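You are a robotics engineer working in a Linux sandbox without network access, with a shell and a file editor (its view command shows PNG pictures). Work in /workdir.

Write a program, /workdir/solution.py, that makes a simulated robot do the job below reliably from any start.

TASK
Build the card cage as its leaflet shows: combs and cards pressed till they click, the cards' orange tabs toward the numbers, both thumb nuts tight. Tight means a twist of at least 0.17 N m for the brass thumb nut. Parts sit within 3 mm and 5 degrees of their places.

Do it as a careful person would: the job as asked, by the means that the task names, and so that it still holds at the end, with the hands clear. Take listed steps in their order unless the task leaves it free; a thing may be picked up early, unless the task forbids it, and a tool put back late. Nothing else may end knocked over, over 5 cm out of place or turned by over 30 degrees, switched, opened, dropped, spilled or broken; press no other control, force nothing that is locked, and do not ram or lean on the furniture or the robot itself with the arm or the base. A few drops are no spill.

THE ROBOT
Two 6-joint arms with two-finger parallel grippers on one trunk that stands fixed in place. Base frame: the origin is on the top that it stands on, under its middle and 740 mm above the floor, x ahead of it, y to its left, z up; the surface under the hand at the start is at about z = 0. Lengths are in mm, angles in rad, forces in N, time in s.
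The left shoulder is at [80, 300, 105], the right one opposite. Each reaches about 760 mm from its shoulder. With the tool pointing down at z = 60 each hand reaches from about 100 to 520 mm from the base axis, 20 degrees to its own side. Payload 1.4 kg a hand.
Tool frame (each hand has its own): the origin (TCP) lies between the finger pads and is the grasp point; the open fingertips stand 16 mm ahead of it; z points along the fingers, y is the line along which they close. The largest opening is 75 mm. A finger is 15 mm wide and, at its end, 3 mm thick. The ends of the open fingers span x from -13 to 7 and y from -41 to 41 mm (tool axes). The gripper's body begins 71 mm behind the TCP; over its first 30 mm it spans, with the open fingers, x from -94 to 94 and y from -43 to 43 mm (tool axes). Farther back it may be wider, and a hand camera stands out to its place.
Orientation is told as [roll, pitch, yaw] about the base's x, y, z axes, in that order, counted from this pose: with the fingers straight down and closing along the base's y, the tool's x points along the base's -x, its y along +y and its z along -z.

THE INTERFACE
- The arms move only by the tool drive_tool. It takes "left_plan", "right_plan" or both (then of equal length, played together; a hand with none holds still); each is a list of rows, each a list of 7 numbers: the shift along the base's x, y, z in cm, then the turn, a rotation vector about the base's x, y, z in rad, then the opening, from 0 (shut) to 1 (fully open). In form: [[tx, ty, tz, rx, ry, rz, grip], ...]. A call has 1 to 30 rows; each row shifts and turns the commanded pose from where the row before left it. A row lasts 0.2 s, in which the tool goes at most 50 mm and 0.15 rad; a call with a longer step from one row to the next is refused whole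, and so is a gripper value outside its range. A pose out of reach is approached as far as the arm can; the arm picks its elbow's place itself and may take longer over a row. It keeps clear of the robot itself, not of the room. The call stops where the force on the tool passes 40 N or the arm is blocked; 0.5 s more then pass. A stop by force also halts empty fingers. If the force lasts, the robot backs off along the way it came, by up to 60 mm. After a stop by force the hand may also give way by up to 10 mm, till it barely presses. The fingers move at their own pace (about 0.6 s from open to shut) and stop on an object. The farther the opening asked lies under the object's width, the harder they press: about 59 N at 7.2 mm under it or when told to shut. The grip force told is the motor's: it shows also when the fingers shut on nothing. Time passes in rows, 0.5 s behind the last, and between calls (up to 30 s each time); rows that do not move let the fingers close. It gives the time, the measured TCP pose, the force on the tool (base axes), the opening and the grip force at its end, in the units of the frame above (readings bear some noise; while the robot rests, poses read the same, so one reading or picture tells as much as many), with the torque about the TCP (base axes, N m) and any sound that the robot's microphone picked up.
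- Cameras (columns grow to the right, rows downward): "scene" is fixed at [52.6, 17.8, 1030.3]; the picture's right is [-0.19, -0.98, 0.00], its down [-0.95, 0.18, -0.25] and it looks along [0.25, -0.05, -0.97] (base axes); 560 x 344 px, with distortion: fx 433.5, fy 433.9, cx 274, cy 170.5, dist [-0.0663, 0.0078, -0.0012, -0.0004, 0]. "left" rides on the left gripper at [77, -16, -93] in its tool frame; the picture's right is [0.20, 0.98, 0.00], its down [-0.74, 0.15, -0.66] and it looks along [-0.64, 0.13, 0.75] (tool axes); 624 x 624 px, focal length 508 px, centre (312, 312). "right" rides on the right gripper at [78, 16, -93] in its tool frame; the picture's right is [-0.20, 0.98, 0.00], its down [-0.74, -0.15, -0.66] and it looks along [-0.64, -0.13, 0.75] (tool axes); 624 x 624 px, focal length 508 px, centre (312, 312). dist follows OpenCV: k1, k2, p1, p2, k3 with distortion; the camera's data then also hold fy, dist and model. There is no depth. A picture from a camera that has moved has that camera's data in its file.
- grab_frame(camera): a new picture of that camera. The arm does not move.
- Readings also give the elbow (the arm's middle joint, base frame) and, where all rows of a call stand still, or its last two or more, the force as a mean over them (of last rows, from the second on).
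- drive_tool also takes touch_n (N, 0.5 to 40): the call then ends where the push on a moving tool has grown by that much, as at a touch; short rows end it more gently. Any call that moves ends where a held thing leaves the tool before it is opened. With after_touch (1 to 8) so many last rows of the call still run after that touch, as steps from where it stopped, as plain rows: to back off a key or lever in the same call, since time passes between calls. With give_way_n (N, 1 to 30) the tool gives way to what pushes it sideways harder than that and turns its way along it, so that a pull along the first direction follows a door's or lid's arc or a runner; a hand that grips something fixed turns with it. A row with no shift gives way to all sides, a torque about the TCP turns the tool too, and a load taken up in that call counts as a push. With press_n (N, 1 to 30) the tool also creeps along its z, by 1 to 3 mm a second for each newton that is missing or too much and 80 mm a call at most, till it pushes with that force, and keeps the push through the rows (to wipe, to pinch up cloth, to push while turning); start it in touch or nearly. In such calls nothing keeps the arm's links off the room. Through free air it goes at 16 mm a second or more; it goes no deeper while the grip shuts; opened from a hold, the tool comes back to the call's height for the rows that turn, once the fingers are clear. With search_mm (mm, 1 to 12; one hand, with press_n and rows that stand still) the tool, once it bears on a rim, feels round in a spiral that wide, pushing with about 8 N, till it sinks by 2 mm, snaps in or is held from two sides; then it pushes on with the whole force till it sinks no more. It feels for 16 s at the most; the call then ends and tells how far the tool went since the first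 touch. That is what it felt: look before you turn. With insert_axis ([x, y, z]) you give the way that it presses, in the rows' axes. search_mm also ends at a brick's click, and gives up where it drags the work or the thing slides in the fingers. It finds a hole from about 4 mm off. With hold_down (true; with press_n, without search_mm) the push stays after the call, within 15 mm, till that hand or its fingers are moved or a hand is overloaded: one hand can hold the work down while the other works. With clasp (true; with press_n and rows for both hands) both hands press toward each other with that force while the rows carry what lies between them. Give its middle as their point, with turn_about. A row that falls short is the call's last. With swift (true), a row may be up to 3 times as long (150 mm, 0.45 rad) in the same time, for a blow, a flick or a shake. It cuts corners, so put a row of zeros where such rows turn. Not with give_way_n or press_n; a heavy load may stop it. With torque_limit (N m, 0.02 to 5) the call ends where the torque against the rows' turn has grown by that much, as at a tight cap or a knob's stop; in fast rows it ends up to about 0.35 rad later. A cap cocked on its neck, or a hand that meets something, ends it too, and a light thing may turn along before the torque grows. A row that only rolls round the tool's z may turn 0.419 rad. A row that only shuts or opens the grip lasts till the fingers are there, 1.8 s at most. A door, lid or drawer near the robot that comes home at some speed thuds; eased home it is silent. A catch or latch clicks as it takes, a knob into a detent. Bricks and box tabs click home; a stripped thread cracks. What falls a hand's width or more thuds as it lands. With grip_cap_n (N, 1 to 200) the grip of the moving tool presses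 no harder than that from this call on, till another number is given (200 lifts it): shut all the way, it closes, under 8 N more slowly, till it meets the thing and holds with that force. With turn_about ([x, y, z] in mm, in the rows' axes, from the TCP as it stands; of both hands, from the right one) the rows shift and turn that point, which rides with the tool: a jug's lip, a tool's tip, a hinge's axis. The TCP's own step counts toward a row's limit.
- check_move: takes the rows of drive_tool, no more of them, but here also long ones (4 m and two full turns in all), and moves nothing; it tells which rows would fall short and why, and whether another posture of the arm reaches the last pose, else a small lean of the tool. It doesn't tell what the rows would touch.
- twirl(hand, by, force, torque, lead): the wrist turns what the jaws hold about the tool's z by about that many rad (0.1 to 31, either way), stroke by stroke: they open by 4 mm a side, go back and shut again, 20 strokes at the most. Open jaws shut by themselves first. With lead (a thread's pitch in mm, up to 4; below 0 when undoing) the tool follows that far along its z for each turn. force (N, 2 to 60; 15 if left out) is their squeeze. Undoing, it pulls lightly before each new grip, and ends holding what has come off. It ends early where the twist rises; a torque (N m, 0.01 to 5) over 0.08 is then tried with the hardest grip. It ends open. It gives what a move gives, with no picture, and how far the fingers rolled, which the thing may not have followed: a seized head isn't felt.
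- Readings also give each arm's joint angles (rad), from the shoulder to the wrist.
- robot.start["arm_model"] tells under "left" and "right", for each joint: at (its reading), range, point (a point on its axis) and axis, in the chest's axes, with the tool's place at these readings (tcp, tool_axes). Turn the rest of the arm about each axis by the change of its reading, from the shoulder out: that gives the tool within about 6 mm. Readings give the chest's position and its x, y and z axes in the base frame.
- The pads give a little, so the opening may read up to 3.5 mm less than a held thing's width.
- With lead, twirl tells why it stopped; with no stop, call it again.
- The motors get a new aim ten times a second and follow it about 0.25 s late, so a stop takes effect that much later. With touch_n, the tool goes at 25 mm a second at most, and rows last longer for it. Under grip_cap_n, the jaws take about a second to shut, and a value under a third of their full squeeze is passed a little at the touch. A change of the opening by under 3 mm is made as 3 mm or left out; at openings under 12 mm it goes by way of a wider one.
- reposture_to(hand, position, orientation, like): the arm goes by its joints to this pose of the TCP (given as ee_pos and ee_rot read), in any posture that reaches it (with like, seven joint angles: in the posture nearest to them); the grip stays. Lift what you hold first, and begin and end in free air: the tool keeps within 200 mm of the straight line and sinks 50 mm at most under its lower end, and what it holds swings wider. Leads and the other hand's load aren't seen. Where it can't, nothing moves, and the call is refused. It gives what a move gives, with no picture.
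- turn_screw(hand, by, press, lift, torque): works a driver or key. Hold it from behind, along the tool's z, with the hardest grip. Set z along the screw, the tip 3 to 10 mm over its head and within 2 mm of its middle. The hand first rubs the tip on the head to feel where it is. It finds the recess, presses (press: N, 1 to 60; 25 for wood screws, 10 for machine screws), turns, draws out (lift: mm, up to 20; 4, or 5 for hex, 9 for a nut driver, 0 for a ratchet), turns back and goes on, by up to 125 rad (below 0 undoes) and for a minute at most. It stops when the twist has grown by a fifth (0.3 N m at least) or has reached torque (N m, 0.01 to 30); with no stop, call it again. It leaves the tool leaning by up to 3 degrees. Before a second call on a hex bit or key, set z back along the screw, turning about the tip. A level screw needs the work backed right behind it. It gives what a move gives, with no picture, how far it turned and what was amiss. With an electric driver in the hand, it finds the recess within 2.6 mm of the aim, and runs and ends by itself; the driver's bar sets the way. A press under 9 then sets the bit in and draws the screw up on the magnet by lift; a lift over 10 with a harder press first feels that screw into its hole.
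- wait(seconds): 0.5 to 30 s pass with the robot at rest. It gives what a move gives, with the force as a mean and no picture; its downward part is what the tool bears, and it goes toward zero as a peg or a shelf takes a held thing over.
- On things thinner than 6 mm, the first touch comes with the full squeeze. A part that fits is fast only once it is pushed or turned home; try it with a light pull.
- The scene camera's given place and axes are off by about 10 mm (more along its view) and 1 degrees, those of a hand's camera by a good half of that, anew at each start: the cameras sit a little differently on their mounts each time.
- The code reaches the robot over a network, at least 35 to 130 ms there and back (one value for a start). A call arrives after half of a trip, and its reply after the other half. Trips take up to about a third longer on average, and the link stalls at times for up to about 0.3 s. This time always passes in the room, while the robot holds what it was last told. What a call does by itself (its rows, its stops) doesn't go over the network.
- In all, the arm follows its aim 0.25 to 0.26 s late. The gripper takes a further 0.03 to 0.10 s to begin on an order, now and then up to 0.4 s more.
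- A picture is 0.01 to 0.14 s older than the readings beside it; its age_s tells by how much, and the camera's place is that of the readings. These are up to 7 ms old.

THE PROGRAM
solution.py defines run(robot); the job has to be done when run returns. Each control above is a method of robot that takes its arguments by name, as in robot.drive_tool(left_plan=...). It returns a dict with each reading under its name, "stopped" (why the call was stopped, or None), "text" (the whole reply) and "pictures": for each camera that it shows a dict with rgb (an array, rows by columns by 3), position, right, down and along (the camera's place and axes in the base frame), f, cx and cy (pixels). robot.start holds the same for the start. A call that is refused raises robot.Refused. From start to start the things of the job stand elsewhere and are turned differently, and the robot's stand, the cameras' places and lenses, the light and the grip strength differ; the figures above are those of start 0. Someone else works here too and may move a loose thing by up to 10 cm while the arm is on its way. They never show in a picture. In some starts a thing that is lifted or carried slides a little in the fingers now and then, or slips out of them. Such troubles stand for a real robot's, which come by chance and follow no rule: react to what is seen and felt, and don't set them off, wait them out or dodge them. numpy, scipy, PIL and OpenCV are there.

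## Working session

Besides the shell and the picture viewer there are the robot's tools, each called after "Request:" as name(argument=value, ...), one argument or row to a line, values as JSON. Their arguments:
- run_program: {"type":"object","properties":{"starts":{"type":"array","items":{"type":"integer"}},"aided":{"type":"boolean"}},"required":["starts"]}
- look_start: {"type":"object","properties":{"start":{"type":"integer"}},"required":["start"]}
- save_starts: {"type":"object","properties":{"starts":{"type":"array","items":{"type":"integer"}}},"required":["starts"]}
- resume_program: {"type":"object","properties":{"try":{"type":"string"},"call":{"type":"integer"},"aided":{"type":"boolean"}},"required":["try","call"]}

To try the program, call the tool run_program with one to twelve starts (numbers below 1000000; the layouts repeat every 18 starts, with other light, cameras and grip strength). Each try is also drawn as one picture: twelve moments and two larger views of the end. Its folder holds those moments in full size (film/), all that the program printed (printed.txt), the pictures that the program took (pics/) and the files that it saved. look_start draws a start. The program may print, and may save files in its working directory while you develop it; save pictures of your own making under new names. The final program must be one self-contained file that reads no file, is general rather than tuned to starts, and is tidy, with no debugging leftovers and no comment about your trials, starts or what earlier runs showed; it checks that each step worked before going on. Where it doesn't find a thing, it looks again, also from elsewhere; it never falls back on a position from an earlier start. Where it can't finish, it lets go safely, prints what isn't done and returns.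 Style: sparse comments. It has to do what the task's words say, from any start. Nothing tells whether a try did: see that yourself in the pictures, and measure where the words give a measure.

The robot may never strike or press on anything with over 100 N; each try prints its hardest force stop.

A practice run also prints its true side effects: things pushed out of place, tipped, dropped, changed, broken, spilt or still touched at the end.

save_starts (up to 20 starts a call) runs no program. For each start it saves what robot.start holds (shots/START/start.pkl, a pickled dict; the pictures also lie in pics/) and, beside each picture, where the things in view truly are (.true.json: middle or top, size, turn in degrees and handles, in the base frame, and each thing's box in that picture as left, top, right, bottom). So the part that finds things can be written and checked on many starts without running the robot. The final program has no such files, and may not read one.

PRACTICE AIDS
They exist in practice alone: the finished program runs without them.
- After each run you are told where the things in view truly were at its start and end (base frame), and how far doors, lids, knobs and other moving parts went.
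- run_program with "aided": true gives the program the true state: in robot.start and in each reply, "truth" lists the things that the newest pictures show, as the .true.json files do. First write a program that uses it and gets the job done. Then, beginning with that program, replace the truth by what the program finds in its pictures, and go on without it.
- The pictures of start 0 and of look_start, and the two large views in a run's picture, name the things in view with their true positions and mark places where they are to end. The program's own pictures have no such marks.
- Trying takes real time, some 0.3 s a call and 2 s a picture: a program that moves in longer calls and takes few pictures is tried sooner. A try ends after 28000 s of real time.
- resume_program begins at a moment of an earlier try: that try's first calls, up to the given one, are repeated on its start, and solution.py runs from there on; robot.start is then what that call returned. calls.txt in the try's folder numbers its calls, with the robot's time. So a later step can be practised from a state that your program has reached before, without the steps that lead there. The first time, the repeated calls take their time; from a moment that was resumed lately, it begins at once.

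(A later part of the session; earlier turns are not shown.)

```bash
cd /workdir && wc -l lib/* dev/* && cat lib/a_base.py lib/b_colours.py lib/c_shape.py
```

```text
   140 lib/a_base.py
    38 lib/b_colours.py
    62 lib/c_shape.py
   129 lib/d_parts.py
   166 lib/e_vision.py
    94 lib/f_find.py
   250 lib/g_arm.py
   157 lib/h_cell.py
    80 lib/i_kinds.py
   128 lib/j_survey.py
   126 lib/k_plan.py
    38 dev/arm0.py
    30 dev/ba0.py
    28 dev/c1.py
    15 dev/c2.py
    20 dev/c3.py
    13 dev/col0.py
    12 dev/crops.py
    25 dev/d1.py
    16 dev/d2.py
    26 dev/d3.py
    58 dev/dv.py
    10 dev/e1.py
    36 dev/e2.py
    26 dev/e3.py
    21 dev/e4.py
    44 dev/kin.py
    17 dev/kin0.py
    66 dev/log.py
     5 dev/mod0.py
     2 dev/p.sh
    20 dev/plot.py
    44 dev/refine.py
    21 dev/sh.py
    15 dev/show.py
    49 dev/sv.py
    23 dev/t1.py
    11 dev/t10.py
    16 dev/t11.py
    15 dev/t12.py
    28 dev/t2.py
    17 dev/t3.py
    22 dev/t4.py
    41 dev/t5.py
    65 dev/t6.py
    33 dev/t7.py
    20 dev/t8.py
    35 dev/t9.py
   166 dev/vis.py
    33 dev/x0.py
    18 dev/x1.py
   175 dev/x2.py
    40 dev/x3.py
     8 dev/x4.py
    11 dev/zoom.py
  2804 total
"""Builds the card cage: two combs, seven cards, two pillars, the bar and two thumb nuts."""
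import collections
import contextlib
import dataclasses
import functools
import itertools
import operator

import cv2
import numpy as np
from scipy.spatial import ConvexHull
from scipy.spatial.transform import Rotation

PI = np.pi
UP = np.array([0., 0., 1.])
RNG = np.random.default_rng(1)
first = operator.itemgetter(0)


class Trouble(Exception):
    """A step did not work out."""


class NoWay(Trouble):
    """No free way leads to a posture."""


# ---------------------------------------------------------------- geometry

def Rx(a):
    c, s = np.cos(a), np.sin(a)
    return np.array([[1, 0, 0], [0, c, -s], [0, s, c]])


def Ry(a):
    c, s = np.cos(a), np.sin(a)
    return np.array([[c, 0, s], [0, 1, 0], [-s, 0, c]])


def Rz(a):
    c, s = np.cos(a), np.sin(a)
    return np.array([[c, -s, 0], [s, c, 0], [0, 0, 1]])


def T(R=np.eye(3), p=(0, 0, 0)):
    M = np.eye(4)
    M[:3, :3], M[:3, 3] = R, p
    return M


def inv(M):
    return T(M[:3, :3].T, -M[:3, :3].T @ M[:3, 3])


def at(M, X):
    return np.asarray(X, float) @ M[:3, :3].T + M[:3, 3]


def moved(M, d):
    return T(M[:3, :3], M[:3, 3] + d)


def rotv(w):
    return Rotation.from_rotvec(w).as_matrix()


def nudge(M, d):
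    """M shifted by d[:3] and turned about its own origin by d[3:]."""
    return T(rotv(d[3:]) @ M[:3, :3], M[:3, 3] + d[:3])


def gap(A, B):
    """The nudge that takes B to A."""
    return np.r_[A[:3, 3] - B[:3, 3], Rotation.from_matrix(A[:3, :3] @ B[:3, :3].T).as_rotvec()]


def norm(v):
    return np.linalg.norm(v, axis=-1)


def unit(v):
    return v / (norm(v)[..., None] + 1e-12)


def ramp(x, a, b):
    return np.clip((x - a) / (b - a), 0, 1)


def spread(mm, rad):
    return np.diag(np.r_[np.ones(3) * mm, np.ones(3) * rad] ** 2)


# ---------------------------------------------------------------- kinematics

SIGN = {'left': 1, 'right': -1}
DOWN = np.diag([-1., 1, -1])
FLANGE, TCP = Ry(PI / 2), np.array([166.3, 0, -44])
LOW = np.array([-2.5, -1.535, -1.1, -1.535, -1.42, -2.059])
HIGH = np.array([2.5, 2.059, 1.483, 1.535, 1.42, 2.059])


def chain(side, q):
    """The places of shoulder, elbow, forearm root and both wrist joints, and the tool's pose."""
    R = Rz(q[0])
    shoulder = np.array([60, 300 * SIGN[side], 105.]) + 20 * R[:, 0]
    R = R @ Ry(q[1])
    elbow = shoulder + 264 * R[:, 2]
    R = R @ Ry(q[2])
    root = elbow + R @ [40, 0, 60]
    wrist = root + 205 * R[:, 0]
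    R = R @ Ry(q[3])
    swivel = wrist + 74 * R[:, 0]
    R = R @ Rz(q[4]) @ Rx(q[5])
    return np.array([shoulder, elbow, root, wrist, swivel]), T(R @ FLANGE, swivel + R @ TCP)


def fk(side, q):
    return chain(side, q)[1]


def ik(side, M):
    """Joint angles for a tool pose; beyond their limits where it is out of reach."""
    R = M[:3, :3] @ FLANGE.T
    w = M[:3, 3] - R @ TCP - [60, 300 * SIGN[side], 105.]
    q1 = np.arctan2(w[1], w[0])
    Q = Rz(-q1) @ R
    pitch = np.arctan2(-Q[2, 0], Q[0, 0])
    r, z = np.hypot(w[0], w[1]) - 20 - 74 * np.cos(pitch), w[2] + 74 * np.sin(pitch)
    upper, fore, d = 264., np.hypot(245, 60), np.clip(np.hypot(r, z), 20, 516)
    q2 = np.arctan2(r, z) - np.arccos((upper ** 2 + d ** 2 - fore ** 2) / (2 * upper * d))
    q3 = PI / 2 + np.arctan2(60, 245) - np.arccos((upper ** 2 + fore ** 2 - d ** 2) / (2 * upper * fore))
    return np.array([q1, q2, q3, pitch - q2 - q3, np.arcsin(np.clip(Q[1, 0], -1, 1)), np.arctan2(-Q[1, 2], Q[1, 1])])


def leeway(q):
    """How far joint angles stay from their limits, and the wrist from the shoulder's axis."""
    out = 20 + 264 * np.sin(q[1]) + 245 * np.cos(q[1] + q[2]) + 60 * np.sin(q[1] + q[2]) + 74 * np.cos(q[1:4].sum())
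    return min(np.min(q - LOW), np.min(HIGH - q), (out - 70) / 300)


# ---------------------------------------------------------------- colours

# Per colour, with the table top as grey of brightness 1: hue and its tolerance in degrees,
# then the ramps (from, to) of saturation and of brightness that rise into it and fall out of it.
PALETTE = {
    'other': (0, 999, (-2, -1, 8, 9), (-2, -1, 8, 9)),
    'green': (143, 28, (.07, .18, 8, 9), (.03, .08, 8, 9)),
    'black': (0, 999, (-2, -1, .2, .35), (-2, -1, .45, .65)),
    'grey': (0, 999, (-2, -1, .1, .18), (.25, .42, 8, 9)),
    'cream': (45, 32, (.025, .05, .18, .28), (.2, .35, 8, 9)),
    'paper': (40, 35, (.025, .045, .16, .26), (.5, .8, 8, 9)),
    'white': (50, 45, (.012, .03, .12, .2), (.25, .42, 8, 9)),
    'brass': (44, 16, (.13, .28, 8, 9), (.08, .16, 8, 9)),
    'orange': (23, 13, (.3, .5, 8, 9), (.15, .3, 8, 9)),
    'red': (3, 14, (.25, .45, 8, 9), (.05, .12, 8, 9)),
    'yellow': (46, 13, (.2, .38, 8, 9), (.1, .2, 8, 9)),
    'blue': (225, 22, (.1, .25, 8, 9), (.06, .14, 8, 9)),
}
CODE = {name: k for k, name in enumerate(PALETTE)}
HIDDEN, NOTHING = -2, -1


def tone(rgb):
    """Hue, saturation and brightness."""
    r, g, b = rgb[..., 0], rgb[..., 1], rgb[..., 2]
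    value = (r + g + b) / 3
    x, y = r - (g + b) / 2, (g - b) * .866
    return np.degrees(np.arctan2(y, x)), np.hypot(x, y) / (value + .05) * 2 / 3, value


def likeness(code, tones):
    hue, tolerance, *ramps = list(PALETTE.values())[code]
    like = ramp(np.abs((tones[0] - hue + 180) % 360 - 180), tolerance * 1.2, tolerance * .7)
    for x, (a, b, c, d) in zip(tones[1:], ramps):
        like = like * ramp(x, a, b) * ramp(x, d, c)
    return like


# ---------------------------------------------------------------- shapes

def box(x, y, z):
    return np.array(list(itertools.product(x, y, z)), float)


def rod(x, y, r, z, n=24):
    turns = (np.arange(n) + .5) * 2 * PI / n
    return np.array([[x + r * np.cos(a), y + r * np.sin(a), h] for a in turns for h in z])


def hole(x, y, z, r, colour, n=10):
    """Outline points of a dark hole in a face that looks up (z above 0) or down."""
    turns = np.arange(n) * 2 * PI / n
    return [[x + r * c, y + r * s, z, -s, c, 0, 0, 0, 1 if z > 0 else -1, -c, -s, 0, CODE[colour], CODE['other']]
            for c, s in zip(np.cos(turns), np.sin(turns))]


class Shape:
    """Convex solids (corners, colour), points along their edges, and boxes that enclose them."""

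    def __init__(self, solids, marks=(), step=3., bulk=None):
        self.solids = solids
        self.corners = np.vstack([V for V, _ in solids])
        self.low, self.high = self.corners.min(0), self.corners.max(0)
        self.middle = (self.low + self.high) / 2
        self.bulk = [(T(p=(V.min(0) + V.max(0)) / 2), np.ptp(V, axis=0) / 2) for V in bulk or [self.corners]]
        self.parts, rows = [], list(marks)
        for V, colour in solids:
            hull, code = ConvexHull(V), CODE.get(colour, HIDDEN)
            self.parts.append((np.unique(hull.equations.round(5), axis=0), code, V.mean(0), norm(V - V.mean(0)).max()))
            for i, k in np.ndindex(hull.neighbors.shape if colour not in (None, 'grey') else (0, 0)):
                n1, n2 = hull.equations[[i, hull.neighbors[i, k]], :3]
                if hull.neighbors[i, k] > i and n1 @ n2 < .9995:
                    a, b = V[np.delete(hull.simplices[i], k)]
                    n = max(1, int(norm(b - a) / step))
                    rows += [[*(a + (b - a) * (m + .5) / n), *unit(b - a), *n1, *n2, code, NOTHING] for m in range(n)]
        rows = np.array(rows).reshape(-1, 14)
        self.P, self.tangent, self.n1, self.n2 = (rows[:, k:k + 3] for k in (0, 3, 6, 9))
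        self.inside, self.outside = rows[:, 12].astype(int), rows[:, 13].astype(int)

    def balls(self):
        """Points along the edges of the enclosing box, as balls of no radius."""
        rim = box(*[np.linspace(a, b, int((b - a) / 7) + 2) for a, b in zip(self.low, self.high)])
        rim = rim[((rim == self.low) | (rim == self.high)).sum(1) >= 2]
        return np.c_[rim, np.zeros(len(rim))]

    def cast(self, eye, D):
        """Distance along each ray to the first solid, and that solid's colour."""
        far, colour = np.full(len(D), np.inf), np.full(len(D), NOTHING)
        for E, code, centre, radius in self.parts:
            near = np.nonzero((centre - eye) @ (centre - eye) - (D @ (centre - eye)) ** 2 < radius ** 2)[0]
            if len(near):
                rate = D[near] @ E[:, :3].T
                t = -(E[:, :3] @ eye + E[:, 3]) / np.where(np.abs(rate) < 1e-9, 1e-9, rate)
                enter, leave = np.where(rate < 0, t, 0).max(1), np.where(rate >= 0, t, np.inf).min(1)
                hit = (enter < leave) & (enter < far[near])
                far[near[hit]], colour[near[hit]] = enter[hit], code
        return far, colour
```

```bash
cd /workdir && cat lib/d_parts.py lib/e_vision.py
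```

```text
# The cage's frame lies on its board, with slot 1 toward +y and the numbers toward -x.
# A part's frame lies at the middle of its underside and is turned as in the finished cage.
BOARD, PITCH, PIN_X, PIN_Y, STUD_Y, STUD_TOP = 11.6, 28., 41., 101., 124., 86.
CARDS = ['red', 'black', 'green', 'green', 'blue', 'yellow', 'white']


def cage_shape():
    sockets = [box((-33.2, 25.3), (k * PITCH - 4.4, k * PITCH + 4.4), (0, 12)) for k in range(-3, 4)]
    pins = [rod(x, y, 1.6, (0, 11), 4) for x in (PIN_X, -PIN_X) for y in (PIN_Y, -PIN_Y)]
    studs = [rod(0, y, r, z, 8) for y in (STUD_Y, -STUD_Y) for r, z in ((2.2, (0, STUD_TOP)), (6, (-6, 0)))]
    board, spacer = (box((-51.8, 51.8), (-111.9, 111.9), z) for z in ((-1.06, 0), (-6, -1.06)))
    plate = box((-62, 62), (-138, 138), (-BOARD, -6))
    solids = [(board, 'green'), (plate, 'grey')] + [(V, 'black') for V in [spacer] + sockets]
    return Shape(solids + [(V, None) for V in pins + studs], step=4,
                 bulk=[plate, np.vstack([board, spacer]), np.vstack(sockets)] + pins + studs)


def comb_shape():
    solids = [box((-6, 6), (-106.1, 106.1), (0, 8.1))]
    slits = [-97.3] + [k * PITCH for k in range(-3, 4)] + [97.3]
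    for a, b in zip(slits, slits[1:]):
        solids.append(np.vstack([box((-6, 6), (a + 1.2, b - 1.2), (8, 31.1)), box((-6, 6), (a + 3.8, b - 3.8), [35.2])]))
    holes = [mark for y in (PIN_Y, -PIN_Y) for z in (0, 8.1) for mark in hole(0, y, z, 1.9, 'cream')]
    return Shape([(V, 'cream') for V in solids], holes, 2.5)


def card_solids(colour):
    return [(box((-43.7, 43.7), (-.8, .8), (7.3, 63)), colour), (box((-30, 22), (-.8, .8), (0, 7.3)), 'other'),
            (box((-43.8, -34.2), (-2, 2), (55, 63.1)), 'orange'), (box((-30, 30), (-3.5, -.8), (14, 44)), None)]


def holder_solids():
    return [(box((-37.7, 37.7), (-8.7, 8.7), (-5, 7)), 'black'), (box((-37.7, -28), (-8.7, 8.7), (7, 20)), 'black'),
            (box((28, 37.7), (-8.7, 8.7), (7, 20)), 'black')]


def bar_shape():
    V = np.vstack([box((-10, 10), (-132, 132), (0, 8.2)), box((-8, 8), (-134.1, 134.1), (0, 8.2))])
    return Shape([(V, 'red')], hole(0, STUD_Y, 8.2, 2.7, 'red') + hole(0, -STUD_Y, 8.2, 2.7, 'red'))


def finger_solids():
    """The finger on the tool's +y side, its pad at y = 0."""
    levels = [box(x, y, [z]) for x, y, z in (((-6, 7.1), (-.3, 2.7), 16), ((-28.9, 7.1), (0, 7.5), -10.5),
                                             ((-51, 7.1), (2.3, 17.7), -35), ((-82, 7.1), (3, 30), -60))]
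    return [(np.vstack(pair), None) for pair in zip(levels, levels[1:])]


def finger_outline(width):
    """The edges of both fingers that the hand's camera sees against the background."""
    corners = np.array([[-50.95, 2.31, -35], [-6.05, -.29, 14.98], [7.11, -.29, 16], [7.11, 2.74, 16],
                        [7.05, 7.5, -10.54], [7.1, 17.66, -35]]) + [0, width / 2, 0]
    outward = np.array([[0, -1, 0], [0, -1, 0], [0, 0, 1], [0, 1, 0], [0, 1, 0]])
    marks = [[*(a + (b - a) * (k + 1) / (n + 1)) * flip, *unit(b - a) * flip, .64, 0, -.75, *out * flip, CODE['black'], 0]
             for flip in ([1, 1, 1], [1, -1, 1])
             for a, b, out, n in zip(corners, corners[1:], outward, (40, 5, 2, 12, 24)) for k in range(n)]
    return Shape([(box((-1, 1), (-1, 1), (-1, 1)), None)], marks)


CAGE, COMB, BAR = cage_shape(), comb_shape(), bar_shape()
CARD = {colour: Shape(card_solids(colour), step=2) for colour in CARDS}
HOLDER = Shape(holder_solids())
PILLAR = Shape([(rod(0, 0, 7.45, (0, 68.3)), 'brass')], hole(0, 0, 68.3, 2.5, 'brass'), 2)
PEG = Shape([(rod(0, 0, 12.9, (-4, 0)), 'black'), (rod(0, 0, 2, (0, 13), 4), None)],
            bulk=[box((-12, 12), (-12, 12), (-4, 0)), box((-2, 2), (-2, 2), (0, 13))])
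NUT = Shape([(rod(0, 0, 12.4, (0, 13), 36), 'brass')], hole(0, 0, 13, 2.45, 'brass'), 2)
LEAFLET = Shape([(np.array([[x, y, z] for y in (-210, 210) for x, z in ((-96, 0), (96, 0), (0, 265))]), 'paper')], step=8)
LEAFLET.bulk = [(T(Ry(s * .348), [-s * 29, 0, 126]), np.array([20, 210, 141.])) for s in (1, -1)]
LEAFLET_FOOT = Shape([(box((-6, 6), (-210, 210), (0, 1)), 'paper')])
BOARD_TOP = Shape([(box((-52, 52), (-112, 112), (-1, 0)), 'green')])
BOUNDS = [box((-900, 600), (-900, -367), (-20, 1500)), box((320, 600), (-900, 1200), (-20, 1500)),
          box((-160, 600), (485, 1200), (-20, 275))]
BENCH = Shape([(V, None) for V in BOUNDS], bulk=BOUNDS)
TRAY = Shape([(box((-45, 45), (-45, 45), (0, 22)), 'red')], step=4)
REST = Shape([(box((-16, 16), (-5, 5), (0, 9)), 'black')], step=2)
FINGER = Shape(finger_solids())
PALM = Shape([(box((-100, 8), (-50, 50), (-100, -60)), None), (box((-84, -4), (-40, 40), (-200, -100)), None)])
CAMERA = Shape([(box((50, 115), (-40, 40), (-135, -70)), None), (box((-4, 60), (-14, 14), (-135, -100)), None)])
LINK = Shape([(box((-45, 45), (-45, 45), (-45, 305)), None)])
STANDS = [box((15, 105), (y - 45, y + 45), (0, 70)) for y in (300, -300)]
STANDS += [box((20, 100), (y - 102, y + 102), (0, 4)) for y in (300, -300)]
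STANDS += [box((-90, 42), (-48, 48), (0, 40)), box((-70, 15), (-28, 28), (0, 900))]
TRUNK = Shape([(V, None) for V in STANDS], bulk=STANDS)
MIRROR = np.diag([1., -1, 1, 1])


def hand_covers(tool, width):
    apart = T(p=[0, width / 2, 0])
    return [(FINGER, tool @ apart), (FINGER, tool @ MIRROR @ apart), (PALM, tool)]


def link_cover(a, b):
    along = unit(b - a)
    across = unit(np.cross(along, UP + [1e-6, 0, 0]))
    return LINK, T(np.array([across, np.cross(along, across), along]).T, a)


def finger_balls():
    balls = []
    for z in (14.5, 11, 7, 3, -2, -8, -15, -23, -33, -45, -59):
        r = np.interp(-z, (-16, 10.5, 35, 60), (1.5, 3.8, 8.9, 15))
        back = np.interp(-z, (-16, 35, 71), (-6, -51, -94))
        balls += [[x, r, z, r] for x in np.linspace(7.1 - r, back + r, int((7 - back) / (1.6 * r + 1.5)) + 1)]
    return np.array(balls)


FINGER_BALLS = finger_balls()
HAND_BALLS = np.array([[x, y, -82, 15] for x in (-80, -56, -32, -8) for y in (-32, -11, 11, 32)]
                      + [[-44, 0, z, 34] for z in (-110, -135, -160)] + [[-78, 0, -108, 20]]
                      + [[x, 0, -122 + x / 4, 13] for x in (-5, 15, 35, 55)]
                      + [[84, y, -101, 29] for y in (14, -14)], float)


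def hand_balls(width):
    finger = FINGER_BALLS + [0, width / 2, 0, 0]
    return np.vstack([finger, finger * [1, -1, 1, 1], HAND_BALLS])


class Thing:
    """Something in the room. A part has a kind, and a seat in the cage's frame once it is put there."""

    def __init__(self, name, shape, M=None, kind=None):
        self.name, self.shape, self.M, self.kind = name, shape, M, kind
        self.seat, self.clicked, self.done = None, False, False

    @property
    def centre(self):
        return at(self.M, self.shape.middle)

# ---------------------------------------------------------------- pictures

def camera_pose(picture):
    axes = np.array([picture['right'], picture['down'], picture['along']]).T
    return T(Rotation.from_matrix(axes).as_matrix(), picture['position'])


class View:
    """A picture with its camera's pose; `covers` are the (shape, pose) pairs of the robot that hide part of it."""

    def __init__(self, picture, C, white, covers=()):
        self.picture, self.C, self.white, self.covers = picture, C, white, list(covers)
        self.f, self.c = picture['f'], np.array([picture['cx'], picture['cy']]) - .5
        self.rgb = cv2.GaussianBlur(picture['rgb'].astype(np.float32), (0, 0), .7) / np.float32(white)
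        self.size = np.array(self.rgb.shape[1::-1])

    @property
    def eye(self):
        return self.C[:3, 3]

    def project(self, X):
        local = (X - self.eye) @ self.C[:3, :3]
        return local[..., :2] / np.maximum(local[..., 2:], 1) * self.f + self.c

    def rays(self, U):
        flat = (np.asarray(U, float) - self.c) / self.f
        return unit(np.concatenate([flat, np.ones_like(flat[..., :1])], -1)) @ self.C[:3, :3].T

    def sample(self, U):
        U = U.astype(np.float32)
        return cv2.remap(self.rgb, U[..., 0], U[..., 1], cv2.INTER_LINEAR, borderMode=cv2.BORDER_REPLICATE)

    def tones(self):
        return tone(cv2.resize(self.rgb, None, fx=.5, fy=.5, interpolation=cv2.INTER_AREA))

    def within(self, U, rim=3):
        return ((U > rim) & (U < self.size - 1 - rim)).all(-1)


def cast(things, eye, D):
    far, colour = np.full(len(D), np.inf), np.full(len(D), NOTHING)
    for shape, M in things:
        t, code = shape.cast(at(inv(M), eye), D @ M[:3, :3])
        hit = t < far
        far[hit], colour[hit] = t[hit], code[hit]
    return far, colour


def outline(view, shape, M, others):
    """The points of a shape's outline that a view should show, their normals, and the colours on both sides."""
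    eye = at(inv(M), view.eye) - shape.P
    d1, d2, mark = (eye * shape.n1).sum(1), (eye * shape.n2).sum(1), shape.outside >= 0
    X = at(M, shape.P)
    U = view.project(X)
    i = np.nonzero(np.where(mark, d1 > .3 * norm(eye), d1 * d2 < 0) & view.within(U, 4))[0]
    X, U, mark = X[i], U[i], mark[i]
    if not len(i):
        return i, U, i, i
    N = unit(view.project(X + .3 * shape.tangent[i] @ M[:3, :3].T) - U)[:, ::-1] * [-1, 1]
    out = np.where(mark[:, None], shape.n2[i], shape.n1[i] + shape.n2[i]) @ M[:3, :3].T
    N *= np.where(((view.project(X + .1 * out) - U) * N).sum(1) < 0, -1, 1)[:, None]
    rays = view.rays(np.vstack([U + k * N for k in (0, -1.5, 1.5, 3)]))
    far, colour = (a.reshape(4, -1) for a in cast([(shape, M), *others, *view.covers], view.eye, rays))
    distance = norm(X - view.eye)
    outside = np.where(mark, shape.outside[i], colour[2])
    ok = (far[0] > distance - .7) & (far[2:] > distance - 4).all(0) & (colour[:2] != HIDDEN).all(0)
    ok &= mark | (colour[1] == shape.inside[i]) & (outside != shape.inside[i])
    return i[ok], N[ok], shape.inside[i][ok], np.maximum(outside[ok], 0)


def edges(view, U, N, inside, outside, reach):
    """For each point, the offsets along its normal and how much each looks like the expected edge."""
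    t = np.arange(-reach - 3, reach + 4)
    line = U[:, None] + t[:, None] * N[:, None]
    P = sum(view.sample(line + k * (N[:, ::-1] * [1, -1])[:, None]) for k in (-1.2, 0, 1.2)) / 3
    g = norm(P[:, :-2] - P[:, 2:])
    a, b, c = g[:, 1:-3], g[:, 2:-2], g[:, 3:-1]
    before, after = (P[:, :-6] + P[:, 1:-5]) / 2, (P[:, 6:] + P[:, 5:-1]) / 2
    q = np.zeros_like(b)
    for k, m in set(zip(inside, outside)):
        rows = (inside == k) & (outside == m)
        inner, outer = tone(before[rows]), tone(after[rows])
        q[rows] = likeness(k, inner) * likeness(m, outer) * (1 - .8 * likeness(k, outer) * (k != CODE['other']))
    q *= (b >= a) & (b > c) & view.within(line[:, 3:-3], 2)
    faint = .012 + .03 * P[:, 3:-3].mean(-1)
    return t[3:-3] + np.clip(.5 * (a - c) / np.minimum(a - 2 * b + c, -1e-6), -.5, .5), q * b * b / (b * b + faint ** 2)


class Fit:
    """A shape's pose from its edges in some views, with M0 and cov as what was known before."""

    def __init__(self, shape, M0, cov, views, others=(), reach=(12, 6, 3), start=None):
        M, W0 = M0 if start is None else start, np.linalg.inv(cov)
        H, self.found, self.count, self.trace = W0, 0, 0, {}
        for R in reach:
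            data = []
            for view in views:
                i, N, inside, outside = outline(view, shape, M, others)
                if len(i) > 2:
                    U = view.project(at(M, shape.P[i]))
                    data.append((view, shape.P[i], N, U, *edges(view, U, N, inside, outside, R)))
            for sigma in np.maximum(R * np.array([.7, .5, .35, .25, .17]), .7):
                H, g, self.found, self.count = W0.copy(), -W0 @ gap(M, M0), 0, 0
                for view, P, N, U, t, q in data:
                    X = at(M, P)
                    V = view.project(X)
                    r = t - ((V - U) * N).sum(1)[:, None]
                    w = q * np.exp(-.5 * (r / sigma) ** 2)
                    r, w = (w * r).sum(1) / (w.sum(1) + 1e-9), w.sum(1) / (w.sum(1) + .15)
                    G = np.stack([((view.project(X + .1 * e) - V) * N).sum(1) * 10 for e in np.eye(3)], 1)
                    J = np.hstack([G, np.cross(X - M[:3, 3], G)])
                    weighted = J.T * w / (1.5 ** 2 + (sigma / 2) ** 2)
                    H += weighted @ J
                    g += weighted @ r
                    self.found += (w > .5).sum()
                    self.count += len(w)
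                    self.trace[id(view)] = (V, N, r, w, P)  # dev
                M = nudge(M, np.linalg.solve(H, g))
        self.M, self.cov, self.share = M, np.linalg.inv(H), self.found / max(self.count, 1)


def shifts(shape, M, view, others, radius, most=1):
    """The picture shifts, within a radius, that best lay a shape's outline on edges."""
    i, N, inside, outside = outline(view, shape, M, others)
    if len(i) < 6:
        return [np.zeros(2)]
    q = edges(view, view.project(at(M, shape.P[i])), N, inside, outside, int(radius * 1.42) + 2)[1]
    q = cv2.GaussianBlur(cv2.dilate(q, np.ones((1, 3))), (0, 1), 2)
    S = np.array(list(itertools.product(range(-radius, radius + 1, 2), repeat=2)), float)
    score = q[np.arange(len(i)), np.rint(S @ N.T).astype(int) + q.shape[1] // 2].mean(1)
    best = []
    for _ in range(most):
        best.append(S[score.argmax()])
        score[norm(S - best[-1]) < 12] = 0
    return best


def slid(M, shape, view, pixels):
    """M moved across a view by so many pixels."""
    depth = (at(M, shape.middle) - view.eye) @ view.C[:3, 2]
    return moved(M, view.C[:3, :2] @ (pixels / view.f) * depth)


def search(shape, M, cov, view, others):
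    """The best fit in one view, looked for as widely as the doubt about the pose asks."""
    doubt = np.sqrt(cov.diagonal()[:3].sum()) * view.f / norm(at(M, shape.middle) - view.eye)
    if doubt < 7:
        return Fit(shape, M, cov, [view], others, (9, 5, 3))
    starts = [slid(M, shape, view, s) for s in shifts(shape, M, view, others, int(min(80, doubt * 2)), 4)]
    starts += [starts[0] @ T(p=[0, y, 0]) for y in (PITCH, -PITCH) if doubt > 30]
    return max((Fit(shape, M, cov, [view], others, (16, 9, 5, 3), start) for start in starts), key=lambda fit: fit.found)


def table_white(views):
    """The colour of the lit table top in front of the robot."""
    grid, found = box(np.arange(60, 330, 6), np.arange(-340, 340, 6), [0]), []
    for view in views:
        U = view.project(grid)
        free = view.within(U) & np.isinf(cast(view.covers, view.eye, unit(grid - view.eye))[0])
        found += list(view.picture['rgb'][tuple(np.rint(U[free]).astype(int).T[::-1])] + .1)
    value = np.mean(found, 1)
    hues = np.array(found) / value[:, None]
    return hues[(norm(hues - np.median(hues, 0)) < .05) & (value > 60)].mean(0) * np.percentile(value, 65)
```

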